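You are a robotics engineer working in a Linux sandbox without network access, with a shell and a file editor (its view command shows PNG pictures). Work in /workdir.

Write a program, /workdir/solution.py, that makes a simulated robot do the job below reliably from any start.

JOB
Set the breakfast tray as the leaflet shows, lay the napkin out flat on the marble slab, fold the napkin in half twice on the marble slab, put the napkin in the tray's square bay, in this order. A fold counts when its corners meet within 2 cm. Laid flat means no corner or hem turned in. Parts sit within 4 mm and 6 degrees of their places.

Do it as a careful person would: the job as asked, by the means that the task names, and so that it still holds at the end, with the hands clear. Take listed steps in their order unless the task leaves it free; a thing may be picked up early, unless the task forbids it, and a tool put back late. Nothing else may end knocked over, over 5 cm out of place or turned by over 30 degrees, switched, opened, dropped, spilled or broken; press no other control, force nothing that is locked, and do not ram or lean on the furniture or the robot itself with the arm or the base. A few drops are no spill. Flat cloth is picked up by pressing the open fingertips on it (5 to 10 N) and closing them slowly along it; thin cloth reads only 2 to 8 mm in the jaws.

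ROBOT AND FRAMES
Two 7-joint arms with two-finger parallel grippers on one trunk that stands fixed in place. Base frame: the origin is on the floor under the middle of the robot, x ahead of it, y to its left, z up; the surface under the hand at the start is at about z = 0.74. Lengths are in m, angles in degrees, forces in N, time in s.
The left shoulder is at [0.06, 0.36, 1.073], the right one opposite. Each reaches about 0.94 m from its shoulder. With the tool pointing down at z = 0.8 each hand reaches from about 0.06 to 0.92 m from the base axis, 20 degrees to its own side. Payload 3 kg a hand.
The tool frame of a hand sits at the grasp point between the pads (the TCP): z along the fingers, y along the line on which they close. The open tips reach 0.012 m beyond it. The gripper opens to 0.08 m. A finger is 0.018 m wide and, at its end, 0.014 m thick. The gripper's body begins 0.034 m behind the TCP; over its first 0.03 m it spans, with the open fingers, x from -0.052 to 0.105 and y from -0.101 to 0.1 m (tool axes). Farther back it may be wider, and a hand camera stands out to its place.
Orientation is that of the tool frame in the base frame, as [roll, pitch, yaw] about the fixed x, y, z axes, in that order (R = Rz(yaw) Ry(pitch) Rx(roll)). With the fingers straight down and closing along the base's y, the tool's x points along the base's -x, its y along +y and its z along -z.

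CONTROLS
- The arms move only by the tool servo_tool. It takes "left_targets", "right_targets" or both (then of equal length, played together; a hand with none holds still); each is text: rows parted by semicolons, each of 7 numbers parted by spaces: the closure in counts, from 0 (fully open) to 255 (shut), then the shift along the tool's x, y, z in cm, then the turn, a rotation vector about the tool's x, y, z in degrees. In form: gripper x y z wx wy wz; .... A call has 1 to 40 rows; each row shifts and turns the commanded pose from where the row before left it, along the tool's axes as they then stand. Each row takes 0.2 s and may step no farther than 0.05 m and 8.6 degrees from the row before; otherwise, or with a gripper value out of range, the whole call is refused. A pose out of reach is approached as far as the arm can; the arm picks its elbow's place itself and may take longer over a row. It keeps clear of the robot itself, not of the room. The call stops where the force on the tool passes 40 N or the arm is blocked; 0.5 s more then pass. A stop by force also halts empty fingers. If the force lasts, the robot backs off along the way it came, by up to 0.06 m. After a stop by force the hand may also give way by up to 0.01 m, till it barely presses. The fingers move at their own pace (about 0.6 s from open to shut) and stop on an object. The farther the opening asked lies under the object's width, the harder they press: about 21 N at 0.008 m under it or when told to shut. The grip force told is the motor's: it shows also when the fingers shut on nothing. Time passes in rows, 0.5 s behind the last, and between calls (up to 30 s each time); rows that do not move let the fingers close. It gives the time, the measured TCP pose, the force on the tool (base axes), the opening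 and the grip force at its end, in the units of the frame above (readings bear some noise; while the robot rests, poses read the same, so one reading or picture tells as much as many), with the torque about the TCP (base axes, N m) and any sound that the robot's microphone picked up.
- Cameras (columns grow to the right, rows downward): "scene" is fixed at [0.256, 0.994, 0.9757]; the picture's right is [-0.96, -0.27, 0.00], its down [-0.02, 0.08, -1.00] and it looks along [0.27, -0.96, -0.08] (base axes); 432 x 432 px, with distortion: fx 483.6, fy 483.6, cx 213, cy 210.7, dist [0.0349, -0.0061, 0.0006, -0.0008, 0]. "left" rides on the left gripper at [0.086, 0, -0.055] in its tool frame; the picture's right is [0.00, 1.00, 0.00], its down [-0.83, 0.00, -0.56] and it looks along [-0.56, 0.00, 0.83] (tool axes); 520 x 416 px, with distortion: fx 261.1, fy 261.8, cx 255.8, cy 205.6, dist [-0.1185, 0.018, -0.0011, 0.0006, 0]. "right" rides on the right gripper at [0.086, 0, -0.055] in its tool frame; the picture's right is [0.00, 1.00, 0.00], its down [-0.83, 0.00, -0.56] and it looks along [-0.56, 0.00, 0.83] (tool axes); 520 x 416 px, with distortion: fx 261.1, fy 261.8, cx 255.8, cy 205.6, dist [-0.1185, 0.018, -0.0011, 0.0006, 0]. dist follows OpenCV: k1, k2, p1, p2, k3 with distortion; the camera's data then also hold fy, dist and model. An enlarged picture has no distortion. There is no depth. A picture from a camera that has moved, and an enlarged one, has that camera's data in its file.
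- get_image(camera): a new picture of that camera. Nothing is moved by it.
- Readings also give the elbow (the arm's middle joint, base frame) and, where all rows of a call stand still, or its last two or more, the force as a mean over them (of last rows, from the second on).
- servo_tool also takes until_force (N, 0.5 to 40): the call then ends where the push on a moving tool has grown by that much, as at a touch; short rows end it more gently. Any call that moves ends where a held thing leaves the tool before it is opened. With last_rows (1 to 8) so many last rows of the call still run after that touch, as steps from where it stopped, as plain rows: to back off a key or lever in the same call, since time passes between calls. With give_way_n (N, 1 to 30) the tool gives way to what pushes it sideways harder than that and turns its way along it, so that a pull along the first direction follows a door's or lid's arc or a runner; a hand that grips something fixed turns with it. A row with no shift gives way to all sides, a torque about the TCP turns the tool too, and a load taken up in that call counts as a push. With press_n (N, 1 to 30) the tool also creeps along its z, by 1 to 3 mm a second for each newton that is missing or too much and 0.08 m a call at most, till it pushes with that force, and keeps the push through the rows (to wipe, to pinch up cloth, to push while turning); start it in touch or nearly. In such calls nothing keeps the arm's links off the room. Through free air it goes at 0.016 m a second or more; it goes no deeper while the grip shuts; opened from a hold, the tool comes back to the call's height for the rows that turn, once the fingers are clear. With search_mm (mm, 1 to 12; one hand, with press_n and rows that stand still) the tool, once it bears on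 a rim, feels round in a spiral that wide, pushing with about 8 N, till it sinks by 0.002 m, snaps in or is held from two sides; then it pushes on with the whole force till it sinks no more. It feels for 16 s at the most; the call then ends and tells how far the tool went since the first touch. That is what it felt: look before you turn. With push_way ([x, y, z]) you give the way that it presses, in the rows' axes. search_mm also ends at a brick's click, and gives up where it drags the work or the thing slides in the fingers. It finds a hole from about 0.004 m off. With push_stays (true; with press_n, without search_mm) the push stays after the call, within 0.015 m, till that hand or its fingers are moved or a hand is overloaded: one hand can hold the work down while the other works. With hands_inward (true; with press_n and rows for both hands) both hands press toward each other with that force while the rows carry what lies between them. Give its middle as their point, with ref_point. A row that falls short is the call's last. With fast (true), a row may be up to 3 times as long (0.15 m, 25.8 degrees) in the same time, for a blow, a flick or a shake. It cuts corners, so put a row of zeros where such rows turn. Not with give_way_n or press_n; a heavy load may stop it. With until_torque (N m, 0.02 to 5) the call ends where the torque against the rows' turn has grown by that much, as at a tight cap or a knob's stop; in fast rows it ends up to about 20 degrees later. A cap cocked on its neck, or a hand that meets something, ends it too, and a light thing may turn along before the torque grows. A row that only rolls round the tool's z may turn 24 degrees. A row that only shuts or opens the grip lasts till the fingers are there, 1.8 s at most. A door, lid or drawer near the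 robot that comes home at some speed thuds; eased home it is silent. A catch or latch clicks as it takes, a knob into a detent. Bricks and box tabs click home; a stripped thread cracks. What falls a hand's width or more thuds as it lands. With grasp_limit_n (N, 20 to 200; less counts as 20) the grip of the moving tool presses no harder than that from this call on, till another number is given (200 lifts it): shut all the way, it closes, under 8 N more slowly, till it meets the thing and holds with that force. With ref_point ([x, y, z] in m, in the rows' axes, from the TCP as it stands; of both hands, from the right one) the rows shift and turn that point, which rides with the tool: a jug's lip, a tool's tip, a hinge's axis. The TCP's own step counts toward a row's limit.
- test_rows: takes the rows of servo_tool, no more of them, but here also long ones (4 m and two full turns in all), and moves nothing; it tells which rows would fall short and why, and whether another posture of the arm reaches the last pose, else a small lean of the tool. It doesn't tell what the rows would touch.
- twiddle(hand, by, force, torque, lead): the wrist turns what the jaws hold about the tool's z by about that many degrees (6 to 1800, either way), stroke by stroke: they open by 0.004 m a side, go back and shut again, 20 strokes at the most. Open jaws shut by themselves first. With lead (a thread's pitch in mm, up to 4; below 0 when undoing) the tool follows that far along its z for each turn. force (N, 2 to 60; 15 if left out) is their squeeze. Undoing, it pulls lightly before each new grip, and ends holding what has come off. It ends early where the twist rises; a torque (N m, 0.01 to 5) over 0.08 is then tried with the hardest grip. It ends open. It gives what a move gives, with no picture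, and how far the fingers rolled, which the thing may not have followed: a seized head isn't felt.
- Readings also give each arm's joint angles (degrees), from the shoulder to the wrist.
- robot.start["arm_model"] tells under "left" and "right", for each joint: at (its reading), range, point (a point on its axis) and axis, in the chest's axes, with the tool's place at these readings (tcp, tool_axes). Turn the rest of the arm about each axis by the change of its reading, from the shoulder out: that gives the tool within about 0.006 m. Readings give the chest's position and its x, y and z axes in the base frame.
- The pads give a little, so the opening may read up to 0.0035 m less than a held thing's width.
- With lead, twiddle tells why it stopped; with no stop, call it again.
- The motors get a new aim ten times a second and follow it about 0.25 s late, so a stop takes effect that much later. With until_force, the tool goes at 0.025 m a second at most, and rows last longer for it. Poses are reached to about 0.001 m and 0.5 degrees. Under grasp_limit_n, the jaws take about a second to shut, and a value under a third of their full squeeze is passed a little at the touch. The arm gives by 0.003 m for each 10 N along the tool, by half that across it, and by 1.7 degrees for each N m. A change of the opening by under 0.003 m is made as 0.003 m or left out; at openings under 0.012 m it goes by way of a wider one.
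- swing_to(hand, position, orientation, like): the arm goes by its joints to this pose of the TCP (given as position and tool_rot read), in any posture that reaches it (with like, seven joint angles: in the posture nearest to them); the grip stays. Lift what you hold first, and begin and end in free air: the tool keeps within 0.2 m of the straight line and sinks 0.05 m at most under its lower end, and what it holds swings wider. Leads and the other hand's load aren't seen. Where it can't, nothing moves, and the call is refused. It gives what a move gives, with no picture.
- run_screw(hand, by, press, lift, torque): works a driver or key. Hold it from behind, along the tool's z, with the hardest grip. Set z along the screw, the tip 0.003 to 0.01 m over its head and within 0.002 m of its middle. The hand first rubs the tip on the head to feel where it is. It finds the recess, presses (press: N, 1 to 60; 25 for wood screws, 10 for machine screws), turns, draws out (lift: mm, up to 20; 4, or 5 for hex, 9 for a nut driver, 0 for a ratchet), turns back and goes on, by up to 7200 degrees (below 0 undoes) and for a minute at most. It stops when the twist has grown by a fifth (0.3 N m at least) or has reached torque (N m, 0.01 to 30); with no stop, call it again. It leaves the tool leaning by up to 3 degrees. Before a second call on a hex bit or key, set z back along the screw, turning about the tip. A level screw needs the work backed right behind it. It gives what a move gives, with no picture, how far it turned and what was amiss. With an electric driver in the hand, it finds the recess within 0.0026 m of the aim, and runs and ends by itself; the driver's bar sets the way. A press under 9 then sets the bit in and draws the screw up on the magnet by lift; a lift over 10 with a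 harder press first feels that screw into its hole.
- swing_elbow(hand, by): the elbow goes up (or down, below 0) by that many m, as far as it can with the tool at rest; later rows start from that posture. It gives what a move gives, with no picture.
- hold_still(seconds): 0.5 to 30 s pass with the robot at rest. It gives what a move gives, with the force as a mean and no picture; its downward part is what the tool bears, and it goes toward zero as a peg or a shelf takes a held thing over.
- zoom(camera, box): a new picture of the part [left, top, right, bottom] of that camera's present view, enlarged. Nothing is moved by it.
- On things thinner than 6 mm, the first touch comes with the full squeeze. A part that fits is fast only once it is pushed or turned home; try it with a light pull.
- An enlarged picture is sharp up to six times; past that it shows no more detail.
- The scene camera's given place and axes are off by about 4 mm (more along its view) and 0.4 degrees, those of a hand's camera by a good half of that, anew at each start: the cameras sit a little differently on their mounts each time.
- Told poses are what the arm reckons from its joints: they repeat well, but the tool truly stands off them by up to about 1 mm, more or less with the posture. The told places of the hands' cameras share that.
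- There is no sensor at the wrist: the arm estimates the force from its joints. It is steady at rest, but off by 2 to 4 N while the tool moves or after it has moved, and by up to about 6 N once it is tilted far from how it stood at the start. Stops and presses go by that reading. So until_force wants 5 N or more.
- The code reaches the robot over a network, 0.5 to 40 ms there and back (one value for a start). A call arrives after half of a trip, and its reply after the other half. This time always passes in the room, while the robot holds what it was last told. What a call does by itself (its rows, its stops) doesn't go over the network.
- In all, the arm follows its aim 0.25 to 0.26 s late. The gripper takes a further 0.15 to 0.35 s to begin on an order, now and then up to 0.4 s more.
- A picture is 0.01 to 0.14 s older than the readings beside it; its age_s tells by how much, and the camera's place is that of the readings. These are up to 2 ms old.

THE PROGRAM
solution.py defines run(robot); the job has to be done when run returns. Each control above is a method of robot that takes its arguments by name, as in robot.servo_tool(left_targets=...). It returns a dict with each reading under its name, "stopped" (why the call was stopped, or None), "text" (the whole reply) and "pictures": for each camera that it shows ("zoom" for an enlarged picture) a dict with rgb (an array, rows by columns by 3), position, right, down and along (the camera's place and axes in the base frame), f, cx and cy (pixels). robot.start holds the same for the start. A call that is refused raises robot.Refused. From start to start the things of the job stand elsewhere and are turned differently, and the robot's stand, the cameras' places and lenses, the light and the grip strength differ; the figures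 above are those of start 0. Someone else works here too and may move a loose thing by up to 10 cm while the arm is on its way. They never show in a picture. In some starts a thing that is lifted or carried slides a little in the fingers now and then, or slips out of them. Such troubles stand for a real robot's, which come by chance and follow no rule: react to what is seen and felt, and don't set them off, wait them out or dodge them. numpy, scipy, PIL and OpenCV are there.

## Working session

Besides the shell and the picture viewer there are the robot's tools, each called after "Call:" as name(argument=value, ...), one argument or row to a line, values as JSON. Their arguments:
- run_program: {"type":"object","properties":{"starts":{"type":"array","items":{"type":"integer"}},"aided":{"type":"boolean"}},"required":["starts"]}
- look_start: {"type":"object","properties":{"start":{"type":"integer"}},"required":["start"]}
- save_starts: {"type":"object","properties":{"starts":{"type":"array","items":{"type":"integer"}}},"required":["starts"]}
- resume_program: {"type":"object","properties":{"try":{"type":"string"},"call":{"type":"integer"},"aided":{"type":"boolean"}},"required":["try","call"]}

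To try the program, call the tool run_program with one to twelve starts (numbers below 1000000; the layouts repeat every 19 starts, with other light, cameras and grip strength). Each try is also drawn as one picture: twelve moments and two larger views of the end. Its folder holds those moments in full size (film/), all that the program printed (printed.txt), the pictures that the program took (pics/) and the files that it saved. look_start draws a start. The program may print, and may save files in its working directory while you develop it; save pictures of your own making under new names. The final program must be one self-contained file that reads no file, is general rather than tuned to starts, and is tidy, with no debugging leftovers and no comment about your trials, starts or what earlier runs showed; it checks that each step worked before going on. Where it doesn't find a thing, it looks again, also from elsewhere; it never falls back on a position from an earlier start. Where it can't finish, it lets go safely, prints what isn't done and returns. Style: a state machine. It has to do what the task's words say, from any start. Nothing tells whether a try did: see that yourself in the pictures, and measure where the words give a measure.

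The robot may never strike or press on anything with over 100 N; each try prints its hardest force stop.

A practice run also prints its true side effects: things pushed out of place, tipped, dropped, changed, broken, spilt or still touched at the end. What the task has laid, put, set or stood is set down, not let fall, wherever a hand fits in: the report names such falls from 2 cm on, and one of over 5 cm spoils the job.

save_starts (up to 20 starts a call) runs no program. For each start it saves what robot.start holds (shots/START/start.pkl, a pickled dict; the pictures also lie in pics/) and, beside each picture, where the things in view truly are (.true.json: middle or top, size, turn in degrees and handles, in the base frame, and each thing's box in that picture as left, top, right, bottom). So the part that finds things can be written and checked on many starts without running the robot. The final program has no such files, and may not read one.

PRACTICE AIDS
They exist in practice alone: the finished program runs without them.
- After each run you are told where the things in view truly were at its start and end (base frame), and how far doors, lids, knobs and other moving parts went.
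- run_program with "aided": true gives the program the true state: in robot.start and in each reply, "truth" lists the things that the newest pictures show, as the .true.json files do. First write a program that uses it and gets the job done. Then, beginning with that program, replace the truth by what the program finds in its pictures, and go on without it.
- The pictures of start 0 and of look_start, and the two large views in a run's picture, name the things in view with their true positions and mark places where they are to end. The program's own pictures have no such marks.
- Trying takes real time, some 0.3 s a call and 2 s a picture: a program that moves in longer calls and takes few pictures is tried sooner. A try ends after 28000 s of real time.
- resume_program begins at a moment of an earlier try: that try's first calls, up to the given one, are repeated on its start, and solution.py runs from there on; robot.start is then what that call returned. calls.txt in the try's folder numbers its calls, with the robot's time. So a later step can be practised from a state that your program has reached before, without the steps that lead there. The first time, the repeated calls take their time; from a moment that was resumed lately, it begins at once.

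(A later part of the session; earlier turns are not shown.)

```bash
cd /workdir && cat src/30_parts.py src/40_room.py
```

```text
# ---------------------------------------------------------------- finding the round parts

class Shape:
    """A round part: its profile (radius, height), rims and ring of holes in mm, and its colour against the marble."""

    def __init__(self, profile, rims, tint, tint_spread, holes=0.0):
        self.profile, self.rims = np.array(profile) / 1000, np.reshape(rims, (-1, 2)) / 1000
        self.radius, self.height = self.profile.max(0)
        self.holes = holes / 1000
        self.tint, self.tint_spread = np.array(tint), np.array(tint_spread)
        self.skin = np.concatenate([lift(r * unit(np.arange(0, 360, 5)), z) for r, z in self.profile])
        self.outlines = np.array([self._outline(slant) for slant in range(0, 181, 2)])

    def radius_at(self, height):
        return np.interp(height, self.profile[:, 1], self.profile[:, 0])

    def body(self, foot, axis):
        """The points of the part's skin as it stands at that foot, along that axis."""
        across = np.cross(axis, [0.6, 0.8, 0.3])
        across /= norm(across)
        return foot + self.skin[::3] @ np.array([across, np.cross(axis, across), axis])

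    def _outline(self, slant):
        """Points and outward normals of the edges that show from this far off the part's axis."""
        s, c = np.sin(np.radians(slant)), np.cos(np.radians(slant))
        plane = np.array([[0, 1, 0], [-c, 0, s]])
        offsets = self.skin - [0, 0, self.height / 2]
        flat = offsets @ plane.T / (0.13 - offsets @ [s, 0, c])[:, None]
        first = cv2.convexHull(flat.astype(np.float32), returnPoints=False)[:, 0]
        second = np.roll(first, -1)
        middle = (self.skin[first] + self.skin[second]) / 2
        on_skin = norm(middle[:, :2]) < self.radius_at(middle[:, 2]) + 0.001
        run = np.append(0, np.cumsum(norm(flat[second] - flat[first]) * on_skin + 1e-12))
        at = np.interp(np.linspace(0, run[-1], 48, endpoint=False) + run[-1] / 96, run, np.arange(len(run)))
        a, b, share = first[at.astype(int)], second[at.astype(int)], (at % 1)[:, None]
        points = [self.skin[a] + share * (self.skin[b] - self.skin[a])]
        normals = [unit(bearing(flat[b] - flat[a]) - 90) @ plane]
        for r, z in self.rims:
            outward = lift(unit(np.arange(0, 360, 20)), 0.0)
            points.append(r * outward + [0, 0, z])
            normals.append(outward)
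        return np.concatenate(points), np.concatenate(normals)

    def edges(self, view, feet, axis):
        """The edge points and normals of the part at each of these places, as the view has them."""
        sight = view.position - feet - axis * self.height / 2
        rise = np.sum(sight * axis, -1, keepdims=True)
        toward = sight - rise * axis + 1e-9
        slant = np.degrees(np.arctan2(norm(toward), rise[:, 0]))
        toward /= norm(toward)[:, None]
        frames = np.stack([toward, np.cross(axis, toward), np.broadcast_to(axis, toward.shape)], 1)
        table = self.outlines[np.round(slant / 2).astype(int)] @ frames[:, None]
        return table[:, 0] + feet[:, None], table[:, 1]

    def colour_match(self, view, points, normals, feet, axis):
        """How well the colours within the outline suit the part, from 0 to 1."""
        top = (feet + axis * self.height * 0.85)[:, None]
        inside, seen = view.tones_at(top + (points[:, :48:4] - top) * np.tile([0.3, 0.6, 0.85], 4)[:, None])
        around = view.tones_at(points[:, :48:4] + 0.006 * normals[:, :48:4])[0]
        tone = np.sum(inside * seen[..., None], 1) / np.maximum(seen.sum(1), 1)[:, None]
        tone[:, 2] -= np.median(around[..., 2], 1)
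        return 1 / (1 + (norm((tone - self.tint) / self.tint_spread) / 2.2) ** 4)

    def score(self, views, feet, axis, reach, coloured=True):
        """How well the part at each of these places agrees with the views, from 0 to 1."""
        total, weight = np.zeros(len(feet)), np.zeros(len(feet))
        for view in views:
            points, normals = self.edges(view, feet, axis)
            contrast, seen = view.contrast(points, normals, reach, sharp=coloured)
            if coloured:
                contrast, seen = contrast[:, :48], seen[:, :48]
            share = np.mean(contrast * seen, 1)
            total += share * self.colour_match(view, points, normals, feet, axis) if coloured else share
            weight += seen.mean(1)
        return total / np.maximum(weight, 0.7)

    def likely(self, views, feet, most=1200):
        """The places at which some view shows about the part's colour."""
        misfit = np.full(len(feet), np.inf)
        ring = lift(unit(np.arange(0, 360, 90)), 0.0)
        for view in views:
            top = (feet + UP * self.height * 0.85)[:, None]
            inside, seen = view.tones_at(top + ring * self.radius * 0.6)
            around = view.tones_at(top + ring * (self.radius + 0.012))[0]
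            tone = inside.mean(1) - np.median(around, 1) * [0, 0, 1]
            off = norm((tone - self.tint) / self.tint_spread)
            misfit = np.minimum(misfit, np.where(seen.all(1), off, np.inf))
        return feet[np.argsort(misfit)[:most]]

    def refine(self, views, foot, axis=UP, steps=(0.001, 0.0004, 0.00015)):
        """The place near this one, on the same level, at which the edges fit best."""
        for step in steps:
            feet = foot + lift(make_grid((-3, -3), (3, 3), 1).reshape(-1, 2) * step, 0.0)
            foot = feet[self.score(views, feet, axis, max(0.0007, 1.5 * step), coloured=False).argmax()]
        return foot

    def hole_match(self, view, feet):
        """How plainly the six dark holes show in the top of the upright part at each place, from 0 to 1."""
        rings = lift(self.holes * np.array([1, 0.4, 1.5])[:, None, None] * unit(np.arange(0, 360, 10)), self.height)
        shade = view.tones_at(feet[:, None, None] + rings)[0][..., 2].reshape(-1, 3, 6, 6)
        plain = np.concatenate([np.roll(shade[:, 0], 3, 2), shade[:, 1], shade[:, 2]], 1)
        depth = np.max(np.sort(plain, 1)[:, 1] - np.sort(shade[:, 0], 1)[:, -2], 1)
        return np.tanh(np.maximum(depth, 0) / 0.08)

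    def find_close(self, view, foot):
        """Where a close view shows the upright part, within a centimetre of this place, and how well."""
        feet = foot + lift(make_grid((-0.01, -0.01), (0.01, 0.01), 0.0008).reshape(-1, 2), 0.0)
        if self.holes:
            scores = self.hole_match(view, feet)
            if scores.max() > 0.65:
                return feet[scores.argmax()], scores.max()
        foot = self.refine([view], feet[self.score([view], feet, UP, 0.0015, coloured=False).argmax()])
        return foot, self.score([view], foot[None], UP, 0.0012, coloured=False)[0]

    def find(self, views, feet):
        """The best of these places for the upright part, and its score."""
        feet = self.likely(views, feet)
        foot = self.refine(views, feet[self.score(views, feet, UP, 0.003).argmax()])
        return foot, self.score(views, foot[None], UP, 0.002)[0]


CUP = [(19.8, 0), (20.5, 3), (20.7, 8), (12, 20), (19, 27), (24.3, 45), (23.5, 46)]
EGG = [(6, 0), (12, 3), (17, 9), (20.2, 16), (21.2, 23), (20.5, 32), (17.5, 41), (12, 49), (7.5, 52.5), (2, 54)]
POT = [(20, 0), (22.1, 2.5), (21.9, 35), (20.5, 41), (20.5, 51), (19.8, 52)]
SHAKER = [(13.7, 0), (15, 2), (14.8, 45), (13.9, 53.6), (9.9, 58)]
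SHAPES = {
    "egg cup": Shape(CUP, [(20.4, 46)], (0.25, 1.1, -0.5), (0.07, 0.3, 0.5)),
    "egg": Shape(EGG, [], (0.25, 0.26, 0.0), (0.035, 0.04, 0.4)),
    "honey pot": Shape(POT, [], (0.19, 0.8, -0.2), (0.08, 0.16, 0.4)),
    "beaker": Shape([(22, 0), (22.7, 1.5), (27.1, 65.5), (26, 66)], [(23.6, 66)], (-0.42, -0.4, -1.1), (0.15, 0.12, 0.6)),
    "butter pot": Shape([(15, 0), (16.3, 2), (16.8, 28)], [(13.4, 28)], (0.04, 0.44, -0.2), (0.05, 0.1, 0.3)),
    "salt shaker": Shape(SHAKER, [], (0.02, 0.02, 0.3), (0.04, 0.05, 0.3), holes=5.0),
    "pepper shaker": Shape(SHAKER, [], (0.03, 0.0, -0.65), (0.05, 0.06, 0.3)),
    "egg rest": Shape([(27, 0), (27, 18)], [(20, 18)], (0.21, 0.34, -0.45), (0.06, 0.08, 0.35)),
}
# ---------------------------------------------------------------- the room and the way through it

def box_skin(x, y, z, gap=0.011):
    ticks = [np.linspace(*side, int(abs(side[1] - side[0]) / gap) + 2) for side in (x, y, z)]
    points = np.stack(np.meshgrid(*ticks, indexing="ij"), -1)
    inner = np.zeros(points.shape[:3], bool)
    inner[1:-1, 1:-1, 1:-1] = True
    return points[~inner]


PALM = np.concatenate([box_skin((-0.027, 0.027), (-0.102, 0.102), (-0.065, -0.034), 0.008),
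                       box_skin((-0.033, 0.033), (-0.102, 0.102), (-0.11, -0.065)),
                       box_skin((-0.053, -0.027), (-0.018, 0.018), (-0.085, -0.046), 0.008),
                       box_skin((0.075, 0.112), (-0.015, 0.015), (-0.09, -0.05), 0.008),
                       box_skin((0.03, 0.075), (-0.006, 0.006), (-0.1, -0.068)),
                       box_skin((-0.055, 0.055), (-0.095, 0.095), (-0.16, -0.11), 0.02),
                       box_skin((-0.06, 0.06), (-0.06, 0.06), (-0.28, -0.16), 0.02)])


def hand_points(opening):
    """The skin of a hand in its tool frame."""
    finger = np.concatenate([box_skin((-0.009, 0.009), (0, 0.015), (-0.01, TIP), 0.008),
                             box_skin((-0.011, 0.011), (0, 0.022), (-0.023, -0.01), 0.008),
                             box_skin((-0.012, 0.012), (0, 0.028), (-0.034, -0.023), 0.008)]) + [0, opening / 2, 0]
    return np.concatenate([PALM, finger, finger * [1, -1, 1]])


def arm_strain(hand, p):
    """Zero where the arm is at ease in this pose; it grows as the arm is stretched or folded, to 1 at its limit."""
    stretch = norm(p[:3] - 0.21 * axes(p)[:, 2] - lift(SHOULDER[hand], 1.073))
    folded = norm(p[:2] - 0.3 * axes(p)[:2, 2] - SHOULDER[hand])
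    return max((stretch - 0.72) / 0.08, (0.38 - folded) / 0.13, 0.0)


class Room:
    """Where the things stand, and the heights that a hand has to stay above."""

    CELL = 0.0025
    LOW, HIGH = np.array([0.1, -0.9]), np.array([1.15, 0.9])
    MARGINS = (0.003, 0.006, 0.01, 0.015, 0.022)
    WALL = 0.393

    def __init__(self):
        self.slab = self.tray = self.leaflet = None
        self.parts = {}
        self.napkin, self.napkin_height = np.zeros((0, 2)), 0.055
        self.busy_hand = np.zeros((0, 3))
        self.grid = make_grid(self.LOW, self.HIGH, self.CELL)
        self.relief = {}

    def on_slab(self, x=0.0, y=0.0):
        return to_world(self.slab, [x, y])

    def cells(self, points):
        index = np.round((points[..., :2] - self.LOW) / self.CELL).astype(int)
        return tuple(np.clip(index[..., i], 0, self.grid.shape[i] - 1) for i in (0, 1))

    def under_leaflet(self, points, margin=0.0):
        x, y = np.moveaxis(to_frame(self.leaflet, points[..., :2]), -1, 0)
        return (x > -margin) & (x < LEAFLET_DEPTH + margin) & (np.abs(y) < LEAFLET_WIDTH / 2 + margin)

    def chart(self, without=()):
        """Draws the heights anew, leaving out the named things."""
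        top = np.full(self.grid.shape[:2], TABLE, np.float32)

        def raise_to(where, z):
            np.maximum(top, np.where(where, z, 0), out=top)

        x, y = np.moveaxis(to_frame(self.slab, self.grid), -1, 0)
        beside = (y > 0.475) | (y < -0.49)
        raise_to(beside & (x > -0.2), TABLE + 0.075)
        raise_to(beside & (x > 0.1), np.minimum(TABLE + (x - 0.1) * 1.88, 1.01))
        x, y = np.moveaxis(to_frame(self.leaflet, self.grid), -1, 0)
        raise_to(self.under_leaflet(self.grid), TABLE + np.minimum(x / LEAFLET_RISE[0], LEAFLET_FACE) * LEAFLET_RISE[2])
        x, y = np.abs(np.moveaxis(to_frame(self.tray, self.grid), -1, 0))
        on_tray = (x < TRAY[0] / 2) & (y < TRAY[1] / 2)
        in_bay = np.abs(to_frame(self.tray, self.grid) - BAY).max(-1) < BAY_SIDE / 2
        raise_to(on_tray, np.where(in_bay, TRAY_FLOOR, DECK))
        raise_to(on_tray & (x > TRAY[0] / 2 - 0.01) & (y < 0.042), 0.773)
        if "napkin" not in without:
            cloth = np.zeros(top.shape, np.uint8)
            cloth[self.cells(self.napkin)] = 1
            raise_to(cv2.dilate(cloth, np.ones((3, 3))) > 0, TABLE + self.napkin_height)
        hand = np.zeros_like(top)
        np.maximum.at(hand, self.cells(self.busy_hand), self.busy_hand[:, 2])
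        raise_to(True, cv2.morphologyEx(hand, cv2.MORPH_CLOSE, np.ones((9, 9))))
        for name, (foot, axis) in self.parts.items():
            if name not in without:
                shape = SHAPES[name]
                along = np.linspace(0, shape.height, 12)
                for h, r in zip(along, shape.radius_at(along)):
                    centre = foot + axis * h
                    patch = tuple(slice(max(i - 13, 0), i + 14) for i in self.cells(centre))
                    disc = norm(self.grid[patch] - centre[:2]) < r + 0.001
                    top[patch] = np.maximum(top[patch], disc * (centre[2] + r * norm(axis[:2])))
        for margin in self.MARGINS:
            size = 2 * round(margin / self.CELL) + 1
            self.relief[margin] = cv2.dilate(top, cv2.getStructuringElement(cv2.MORPH_ELLIPSE, (size, size)))

    def headroom(self, p, skin, margin):
        """How far a hand's skin at this pose is above whatever lies within that margin of it."""
        points = p[:3] + skin @ axes(p).T
        return np.min(points[:, 2] - self.relief[margin][self.cells(points)])

    def off_wall(self, p, skin):
        return self.slab[0] + self.WALL - p[0] - np.max(skin @ axes(p)[0])

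    def clearance(self, p, skin):
        """The widest of the margins that the hand keeps at this pose."""
        return next((m for m in self.MARGINS[::-1]
                     if self.off_wall(p, skin) > m and self.headroom(p, skin, m) > min(m, 0.004)), 0.0)

    def routes(self, start, goal, skin, floor):
        """Ways from one pose to another that skim over everything, the lowest and shortest first."""
        middle = (start + goal) / 2
        vias = [[]] + [[np.append(self.on_slab(x, y), middle[2:])] for x in (-0.17, -0.08, 0.0, 0.08)
                       for y in to_frame(self.slab, middle[:2])[1] + np.array([-0.1, 0.0, 0.1])]
        vias += [[np.append(middle[:2], start[2:])], [np.append(middle[:2], goal[2:])]]
        found = []
        for via in vias:
            track = [start]
            for a, b in zip([start, *via], [*via, goal]):
                n = int(max(norm((b - a)[:2]) / 0.023, norm((b - a)[3:]) / 7)) + 1
                track += list(np.linspace(a, b, n + 1)[1:])
            track = np.array(track)
            gaps = [self.off_wall(p, skin) for p in track]
            if min(gaps) < min(0.015, gaps[0], gaps[-1]) - 0.001:
                continue
            need = np.array([p[2] - self.headroom(p, skin, 0.022) + 0.011 for p in track])
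            need = ndimage.maximum_filter1d(np.maximum(need, floor), 3)
            run = np.append(0, np.cumsum(norm(np.diff(track[:, :2], axis=0)) + 1e-4))
            need[[0, -1]] = np.maximum(need[[0, -1]], [start[2], goal[2]])
            track[:, 2] = np.max(need - 0.8 * np.abs(run - run[:, None]), 1)
            if floor > TABLE + 0.11:
                track[:, 2] = np.maximum(track[:, 2], np.linspace(start[2], goal[2], len(track)))
            cost = np.sum(track[:, 2] - floor + 0.012)
            found.append((cost, [track[0], *track, track[-1], goal] if track[0, 2] > start[2] + 0.004 else [*track[1:], goal]))
        return [path for _, path in sorted(found, key=lambda item: item[0])]


class Cell:
    """The arms in the room: moves that keep clear of things, and looks at them."""

    CRUISE = TABLE + 0.13

    def __init__(self, robot):
        self.arms, self.room = Arms(robot), Room()

    @staticmethod
    def parking(hand):
        return pose((0.42, 0.56 * SIDE[hand]), 1.07, 0)

    def travel(self, hand, goal, skin=None, floor=CRUISE):
        """Takes a hand to the goal over everything charted. False where the arm has no way there."""
        arms = self.arms
        if not wrist_allows(hand, goal):
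            return False
        if skin is None:
            skin = hand_points(max(arms.opening(hand), OPEN * (1 - arms.closure[hand] / 255)))
        for path in self.room.routes(arms.aim[hand], goal, skin, floor)[:4]:
            stride, highest = max(3, len(path) // 10), np.argmax([p[2] for p in path])
            if arms.reaches({hand: path[highest % stride:-1:stride] + [goal]}):
                stopped = arms.move(hand, *path, step=0.03, settle=2)
                if stopped:
                    raise Trouble(f"the {hand} hand was stopped on its way ({stopped})")
                arms.raise_elbow(hand)
                return True
        return False

    def park(self, hand):
        """Takes the hand out of the way and the arm to its usual posture."""
        arms, goal = self.arms, self.parking(hand)
        if norm((arms.aim[hand] - goal)[:3]) > 0.02:
            self.room.chart()
            if not self.travel(hand, goal):
                x, y, z, yaw = arms.aim[hand][:4]
                arms.move(hand, at_height(arms.aim[hand], max(z, TABLE + 0.1)), pose((max(x, 0.4), y), 1.05, yaw))
                arms.swing(hand, goal)
            elif arms.twist(hand) > 30:
                arms.swing(hand, goal)

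    @contextlib.contextmanager
    def keeping_off(self, hand):
        """Charts that hand for as long as the other one works beside it."""
        p = self.arms.aim[hand]
        self.room.busy_hand = p[:3] + hand_points(0) @ axes(p).T
        self.room.chart()
        try:
            yield
        finally:
            self.room.busy_hand = np.zeros((0, 3))
            self.room.chart()

    def view(self, hand, target, distance, yaw, slant):
        """A picture of the target from about that direction, or None where the arm cannot get there."""
        self.park(OTHER[hand])
        self.arms.set_opening(hand, OPEN)
        for nearer, flatter, turn in ((1, 0, 0), (1, 12, 0), (0.85, 20, 0), (0.85, 12, 25), (0.85, 12, -25)):
            p = viewpoint(target, distance * nearer, yaw + turn, slant + flatter)
            if self.room.clearance(p, hand_points(OPEN)) > 0.02 and self.travel(hand, p):
                return self.arms.look(hand)
        return None

    def views(self, hand, *spots):
        """Pictures of slab places, each given as x, y, distance, yaw and slant."""
        views = [self.view(hand, self.room.on_slab(x, y), *way) for x, y, *way in spots]
        return [view for view in views if view]
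```

```bash
cd /workdir && cat src/50_tray.py
```

```text
# ---------------------------------------------------------------- setting the tray

ORDER = ("egg cup", "egg", "honey pot", "beaker", "butter pot", "salt shaker", "pepper shaker")
GRIP_HEIGHT = {"egg cup": 0.04, "egg": 0.032, "honey pot": 0.039, "beaker": 0.052, "butter pot": 0.029,
               "salt shaker": 0.044, "pepper shaker": 0.044}
CUP_FLOOR = 0.028
ON_REST = 0.005
FOUND = 0.2
Plan = collections.namedtuple("Plan", "hand take opening put target")


class TraySetter:
    """Finds the parts, hands them across the slab where need be and seats them in the tray."""

    SURVEYS = (("left", (-0.08, 0.32, 0.36, 0, 26), (0.16, 0.33, 0.36, 0, 30), (0.0, 0.33, 0.38, 65, 28)),
               ("left", (0.2, 0.33, 0.26, 25, 35), (0.0, 0.33, 0.28, -70, 30), (-0.14, 0.3, 0.26, -110, 30),
                (-0.04, 0.05, 0.36, -30, 28)),
               ("right", (-0.04, 0.0, 0.38, 20, 28), (0.0, -0.3, 0.34, 0, 28), (0.08, -0.2, 0.3, 50, 30)))

    def __init__(self, cell):
        self.cell, self.arms, self.room = cell, cell.arms, cell.room
        self.seated = []
        self.held = None

    def seat_of(self, name):
        if name == "egg":
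            return self.seat_of("egg cup") + UP * CUP_FLOOR
        return lift(to_world(self.room.tray, WELLS[name][:2]), TRAY_FLOOR)

    # looking

    def places(self, name):
        """The places at which the part may stand."""
        room = self.room
        spots = to_world(room.slab, make_grid((-0.22, -0.48), (0.38, 0.5), 0.003)).reshape(-1, 2)
        spots = spots[~room.under_leaflet(spots)]
        for other, (foot, _) in room.parts.items():
            if other != name and {name, other} != {"egg", "egg rest"}:
                spots = spots[norm(spots - foot[:2]) > SHAPES[other].radius + SHAPES[name].radius - 0.008]
        on_tray = np.all(np.abs(to_frame(room.tray, spots)) < TRAY / 2, -1)
        feet = lift(spots, np.where(on_tray, TRAY_FLOOR, TABLE))
        if name == "egg" and "egg rest" in room.parts:
            feet[norm(spots - room.parts["egg rest"][0][:2]) < 0.01, 2] = TABLE + ON_REST
        return feet

    def survey(self):
        """Finds every part that is not yet seated, looking on from elsewhere while one is missing."""
        room, views = self.room, []
        wanted = [name for name in SHAPES if name not in self.seated]
        for hand, *spots in self.SURVEYS:
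            room.chart()
            views += self.cell.views(hand, *spots)
            for name in wanted:
                room.parts.pop(name, None)
            found = {name: SHAPES[name].find(views, self.places(name)) for name in wanted}
            while found:
                name = max(found, key=lambda n: found[n][1])
                foot, score = found.pop(name)
                print("  survey", name, foot, round(score, 2))  #dev
                if score > (0.13 if name == "egg rest" else FOUND):
                    room.parts[name] = (foot, UP)
                    found.update({other: SHAPES[other].find(views, self.places(other)) for other in found
                                  if norm(found[other][0] - foot) < SHAPES[other].radius + SHAPES[name].radius})
            if all(name in room.parts for name in ORDER):
                return

    def fit_tray(self, views, shift, turn, held=()):
        """Finds the tray anew, and takes the seated parts along with it."""
        room = self.room
        bodies = [SHAPES[name].body(*room.parts[name]) for name in self.seated] if shift < 0.01 else []
        edges = tray_edges(0.003 if shift < 0.01 else 0.008, self.seated)
        views = [view.behind([*bodies, *held]) for view in views]
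        frame, score = fit_outline(views, edges, room.tray, shift, turn, 0.0002)
        showing = outline_score(views, edges, frame[None], 0.0015)[1][0]
        print("  tray", frame, round(score, 2), round(showing, 2))  #dev
        if score < 0.45 * showing or not views:
            raise Trouble("the tray is not where it was")
        room.tray = room.tray + (frame - room.tray) * showing ** 2
        for name in self.seated:
            room.parts[name] = (self.seat_of(name), UP)

    def find_tray(self):
        """Finds the tray from above, and from aside where that does not show it."""
        views = []
        x, y = to_frame(self.room.slab, self.room.tray[:2])
        for way in ((0.36, 0, 15), (0.4, -40, 25)):
            self.room.chart()
            views += self.cell.views("right", (x + 0.04, y, *way))
            with contextlib.suppress(Trouble):
                return self.fit_tray(views, 0.11, 15)
        raise Trouble("the tray is nowhere to be seen")

    def check_tray(self):
        """Looks the tray over and keeps as seated only those parts that stand in their seats."""
        self.find_tray()
        self.room.chart()
        x, y = to_frame(self.room.slab, to_world(self.room.tray, (0.1, 0)))
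        doubtful = list(self.seated)
        for way in ((0.24, 0, 28), (0.24, 70, 20), (0.24, -50, 25)):
            for view in self.cell.views("right", (x, y, *way)) if doubtful else ():
                self.fit_tray([view], 0.006, 1)
                doubtful = [name for name in doubtful if not self.confirm(name, view, 0.52)]
        if "egg" in self.seated and "egg" not in doubtful:
            doubtful = [name for name in doubtful if name != "egg cup"]
        self.seated = [name for name in self.seated if name not in doubtful]

    @staticmethod
    def in_hand(name, view, grip):
        """The foot and axis of the held part in the tool frame: as they were, unless the view shows it slid."""
        shape, tool, best = SHAPES[name], view.tool, np.zeros(3)

        def fit(trials, reach):
            pivots = Rotation.from_rotvec(np.outer(trials[:, 2], [0, 1, 0]), degrees=True)
            feet, ups = pivots.apply(grip[0]) + trials[:, [0, 2, 1]] * [1, 0, 1], pivots.apply(grip[1])
            return shape.score([view], tool[:3] + feet @ axes(tool).T, ups @ axes(tool).T, reach, False), feet, ups

        unmoved = fit(frames_around(best, (0.001, 0.002, 0), (0.0005, 0.0005, 1)), 0.0006)[0].max()
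        for step in (0.003, 0.0015, 0.0006):
            steps = step * np.array([1, 1, 1500])
            trials = frames_around(best, 3 * steps, steps)
            scores, feet, ups = fit(trials, step)
            pick = np.argmax(scores - 8 * norm(trials[:, :2]) - 0.003 * np.abs(trials[:, 2]))
            best = trials[pick]
        print("  in hand", name, best * [1000, 1000, 1], round(scores[pick], 2), round(unmoved, 2))  #dev
        return (feet[pick], ups[pick]) if scores[pick] > unmoved + 0.12 else grip

    # planning

    def stances(self, hand, name, foot, pitch, opening, lean=0):
        """The poses in which the hand can hold the part at that place, with their worth, the best first.

        With a lean along its closing line, the hand also stands off that way, to get into a corner.
        """
        skin, found = hand_points(opening), []
        for yaw in range(-210, 211, 15):
            aside = np.sign(lean) * unit(yaw + 90)
            centre = foot[:2] + aside * (opening / 2 - SHAPES[name].radius - 0.004)
            p = pose(centre, foot[2] + GRIP_HEIGHT[name], yaw, pitch, abs(lean) * aside)
            strain = arm_strain(hand, p)
            clearance = self.room.clearance(p, skin) if wrist_allows(hand, p) and strain < 1 else 0
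            if clearance:
                twist = abs(yaw - bearing(p[:2] - SHOULDER[hand]) + 20 * SIDE[hand])
                found.append((np.log(clearance / 0.022) - twist / 300 - (abs(pitch) + 2 * abs(lean)) / 40 - 1.2 * strain, p))
        return sorted(found, key=lambda item: -item[0])

    def plan(self, hand, name, targets, least=-9.0, cramped=False):
        """How the hand can take the part and set it down at one of the targets, or None."""
        foot, width = self.room.parts[name][0], 2 * SHAPES[name].radius
        self.room.chart(without=[name, "egg cup", "egg rest"] if name == "egg" else [name])
        opening, options = OPEN if cramped else width + 0.018, []
        for pitch in (0, 12, 24, 36, -12, -24):
            takes = [stance for lean in ((-15, -7, 7, 15) if cramped else (0,))
                     for stance in self.stances(hand, name, foot, pitch, opening, lean)[:3]]
            for rank, target in enumerate(targets if takes else ()):
                for put_worth, put in self.stances(hand, name, target, pitch, width + 0.01)[:3]:
                    options += [(worth + put_worth - 0.1 * rank - abs(put[3] - take[3]) / 600,
                                 Plan(hand, take, opening, put, target)) for worth, take in takes]
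        options = sorted((option for option in options if option[0] > least), key=lambda option: -option[0])
        if options:
            self.cell.park(OTHER[hand])
        for worth, plan in options[:16]:
            path = [shifted(plan.take, dz=0.1), plan.take, shifted(plan.take, dz=0.05), shifted(plan.put, dz=0.05), plan.put]
            if self.arms.reaches({hand: path}):
                print("  plan", hand, name, round(worth, 2), plan.take, plan.put, cramped)  #dev
                return plan
        return None

    def relay_spots(self, name, start):
        """Free places that both hands reach, those nearest to the part's way from there first."""
        room = self.room
        room.chart(without=[name])
        spots = to_world(room.slab, make_grid((-0.17, -0.18), (0.12, 0.34), 0.02)).reshape(-1, 2)
        free = ndimage.distance_transform_edt(room.relief[0.003] <= TABLE + 0.001)[room.cells(spots)] * room.CELL
        spread = np.array([norm(spots - SHOULDER[hand]) for hand in HANDS])
        cost = 12 * np.maximum(0.075 - free, 0) + 6 * np.maximum(np.abs(spread - 0.54) - 0.14, 0).sum(0)
        cost += 0.5 * (norm(spots - start[:2]) + norm(spots - room.tray[:2]))
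        chosen = []
        for i in np.argsort(cost):
            if free[i] > SHAPES[name].radius + 0.015 and all(norm(spots[i] - c[:2]) > 0.05 for c in chosen):
                chosen.append(lift(spots[i], TABLE))
        return chosen[:4]

    # handling

    def holds(self, hand, name):
        return -0.013 < self.arms.opening(hand) - 2 * SHAPES[name].radius < 0.004

    def take(self, name, plan):
        """Grips the part where a close look shows it. Gives its foot and axis in the tool frame."""
        arms, shape, hand, take = self.arms, SHAPES[name], plan.hand, plan.take
        foot = self.room.parts[name][0]
        self.room.chart()
        arms.set_opening(hand, plan.opening)
        hover = at_height(take, foot[2] + shape.height + 0.04)
        if not self.cell.travel(hand, hover):
            raise Trouble(f"the {hand} hand has no way to the {name}")
        view = arms.look(hand)
        keep(f"hover{next(COUNT)}_{name}", view)  #dev
        seen, score = shape.find_close(view, foot)
        print("  hover", name, seen, (seen - foot) * 1000, round(score, 2))  #dev
        if score < 0.52:
            raise Trouble(f"the {name} is not where it was")
        take = shifted(take, *(seen - foot))
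        if arms.move(hand, at_height(take, hover[2]), take, step=0.006, settle=1, until_force=8):
            raise Trouble(f"the fingers met something on their way down to the {name}")
        arms.home_in(hand, take)
        view = arms.look(hand)
        keep(f"down{next(COUNT)}_{name}", view)  #dev
        score = shape.score([view], shape.refine([view], seen)[None], UP, 0.0012, coloured=False)[0]
        print("  down", name, (shape.refine([view], seen) - seen) * 1000, round(score, 2))  #dev
        if score < 0.35:
            raise Trouble(f"the {name} is not between the fingers")
        arms.grip([hand], 2 * shape.radius - 0.014, grasp_limit_n=20 if name == "egg" else 200)
        print("  grip", arms.opening(hand), arms.reading[hand + "_gripper_force"])  #dev
        if not self.holds(hand, name):
            raise Trouble(f"the fingers did not close on the {name}")
        del self.room.parts[name]
        tool = arms.measured(hand)
        grip = (seen - tool[:3]) @ axes(tool) * [1, 0, 1], UP @ axes(tool)
        self.held = hand, name, grip
        return grip

    def carry(self, hand, name, grip, goal):
        """Carries the part low over the table, so that it could not fall far."""
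        shape, (foot, axis) = SHAPES[name], grip
        skin = np.concatenate([hand_points(2 * shape.radius), shape.body(foot, axis), [foot]])
        self.room.chart()
        if not self.cell.travel(hand, goal, skin, TABLE + GRIP_HEIGHT[name] + 0.011):
            raise Trouble(f"the {hand} hand has no way on with the {name}")
        if not self.holds(hand, name):
            raise Trouble(f"the {name} slipped out")

    @staticmethod
    def upright_at(put, grip, target):
        """The pose, near the planned one, that has the held part upright on the target."""
        foot, axis = grip
        p = pose(put, 0, put[3], np.degrees(np.arctan2(axis[0], -axis[2])))
        return shifted(p, *(target - p[:3] - axes(p) @ foot))

    def let_go(self, hand, name):
        arms = self.arms
        arms.grip([hand], 2 * SHAPES[name].radius + 0.01)
        self.held = None
        rise = SHAPES[name].height - GRIP_HEIGHT[name] + 0.04
        arms.move(hand, shifted(arms.aim[hand], dz=rise), step=0.015, settle=2)

    def lower(self, hand, goal):
        """Sets the held part down. Tells how far above the goal it came to rest."""
        arms = self.arms
        near = shifted(goal, dz=min(0.013, arms.aim[hand][2] - goal[2]))
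        if not arms.move(hand, near, step=0.005, until_force=6):
            arms.move(hand, shifted(goal, dz=-0.002), step=0.002, until_force=5)
        print("  lower", (arms.measured(hand) - goal) * [1000, 1000, 1000, 1, 1, 1], arms.force(hand), arms.reading["stopped"])  #dev
        return arms.measured(hand)[2] - goal[2]

    def put_on_table(self, hand, name, grip, put, target):
        self.carry(hand, name, grip, self.upright_at(put, grip, target + 0.012 * UP))
        view = self.arms.look(hand)
        keep(f"held{next(COUNT)}_{name}", view)  #dev
        grip = self.in_hand(name, view, grip)
        self.lower(hand, self.upright_at(put, grip, target))
        self.let_go(hand, name)
        self.room.parts[name] = (target, UP)

    def put_in_seat(self, name, grip, put, offsets):
        """Lines the part up over its seat by eye and lowers it in. False where it stays on the rim."""
        arms, hand = self.arms, "right"
        above = UP * (0.026 if name == "egg" else 0.018)
        self.carry(hand, name, grip, self.upright_at(put, grip, self.seat_of(name) + above))
        for offset in offsets:
            view = arms.look(hand)
            keep(f"seat{next(COUNT)}_{name}", view)  #dev
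            if not self.holds(hand, name):
                raise Trouble(f"the {name} slipped out")
            self.in_hand(name, view, grip)  #dev
            self.fit_tray([view], 0.006, 1, [view.tool[:3] + SHAPES[name].body(*grip) @ axes(view.tool).T])
            goal = self.upright_at(put, grip, self.seat_of(name) + lift(offset, 0))
            arms.home_in(hand, shifted(goal, *above), 0.0003)
            if self.lower(hand, goal) < 0.0045 and self.holds(hand, name):
                self.let_go(hand, name)
                return True
            arms.move(hand, shifted(goal, *above), step=0.01, settle=2)
        return False

    def put_aside(self):
        """Stands what a hand still holds on a free place nearby."""
        hand, name, grip = self.held
        now = self.arms.aim[hand]
        pitch = np.degrees(np.arctan2(grip[1][0], -grip[1][2]))
        spots = self.relay_spots(name, now)
        if hand == "right":
            spots.insert(0, lift(to_world(self.room.tray, BAY), TRAY_FLOOR))
        self.room.chart()
        for spot in sorted(spots, key=lambda s: norm(s - now[:3])):
            for _, put in self.stances(hand, name, spot, pitch, OPEN)[:4]:
                if self.arms.reaches({hand: [shifted(put, dz=0.05), put]}):
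                    self.put_on_table(hand, name, grip, put, spot)
                    return
        raise Trouble(f"there is no place to put the {name} aside")

    def free_hands(self):
        if self.held and self.holds(*self.held[:2]):
            self.put_aside()
        self.held = None

    def confirm(self, name, view, least=0.62):
        """Whether the view shows the part upright in its seat."""
        seat = self.seat_of(name)
        others = [SHAPES[other].body(*self.room.parts[other]) for other in self.seated
                  if norm(self.seat_of(other)[:2] - view.position[:2]) < norm(seat[:2] - view.position[:2]) - 0.02]
        foot, score = SHAPES[name].find_close(view.behind(others, seat[2] + (0.019 if name == "egg" else 0.011)), seat)
        print("  confirm", name, (foot - seat) * 1000, round(score, 2))  #dev
        return norm(foot - seat) < 0.005 and score > least

    def seat(self, name, plan, offsets):
        if not self.put_in_seat(name, self.take(name, plan), plan.put, offsets):
            return False
        self.room.parts[name] = (self.seat_of(name), UP)
        view = self.arms.look("right")
        keep(f"done{next(COUNT)}_{name}", view)  #dev
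        if not self.confirm(name, view):
            raise Trouble(f"the {name} is not seated")
        self.seated.append(name)
        return True

    def set_part(self, name):
        """Brings the part to its seat. One that stays on the rim is stood aside and gripped afresh."""
        if name not in self.room.parts:
            raise Trouble(f"the {name} is nowhere to be seen")
        plan = self.plan("right", name, [self.seat_of(name)], least=-2.5)
        foot = self.room.parts[name][0]
        if not plan:
            spots = self.relay_spots(name, foot)
            hand = "left" if to_frame(self.room.slab, foot)[1] > 0.05 else "right"
            relay = (self.plan(hand, name, spots, least=-3.2) or self.plan(hand, name, spots, cramped=True)
                     or self.plan(hand, name, spots))
            if relay:
                self.put_on_table(hand, name, self.take(name, relay), relay.put, relay.target)
        for offsets in (np.zeros((1, 2)), np.vstack([(0, 0), 0.0017 * unit(np.array([0, 180, 60, 240, 120, 300]))])):
            plan = plan or self.plan("right", name, [self.seat_of(name)])
            if not plan:
                raise Trouble(f"no hand can get at the {name}")
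            if self.seat(name, plan, offsets):
                return
            self.put_aside()
            plan = None
        raise Trouble(f"the {name} does not go into its seat")
```

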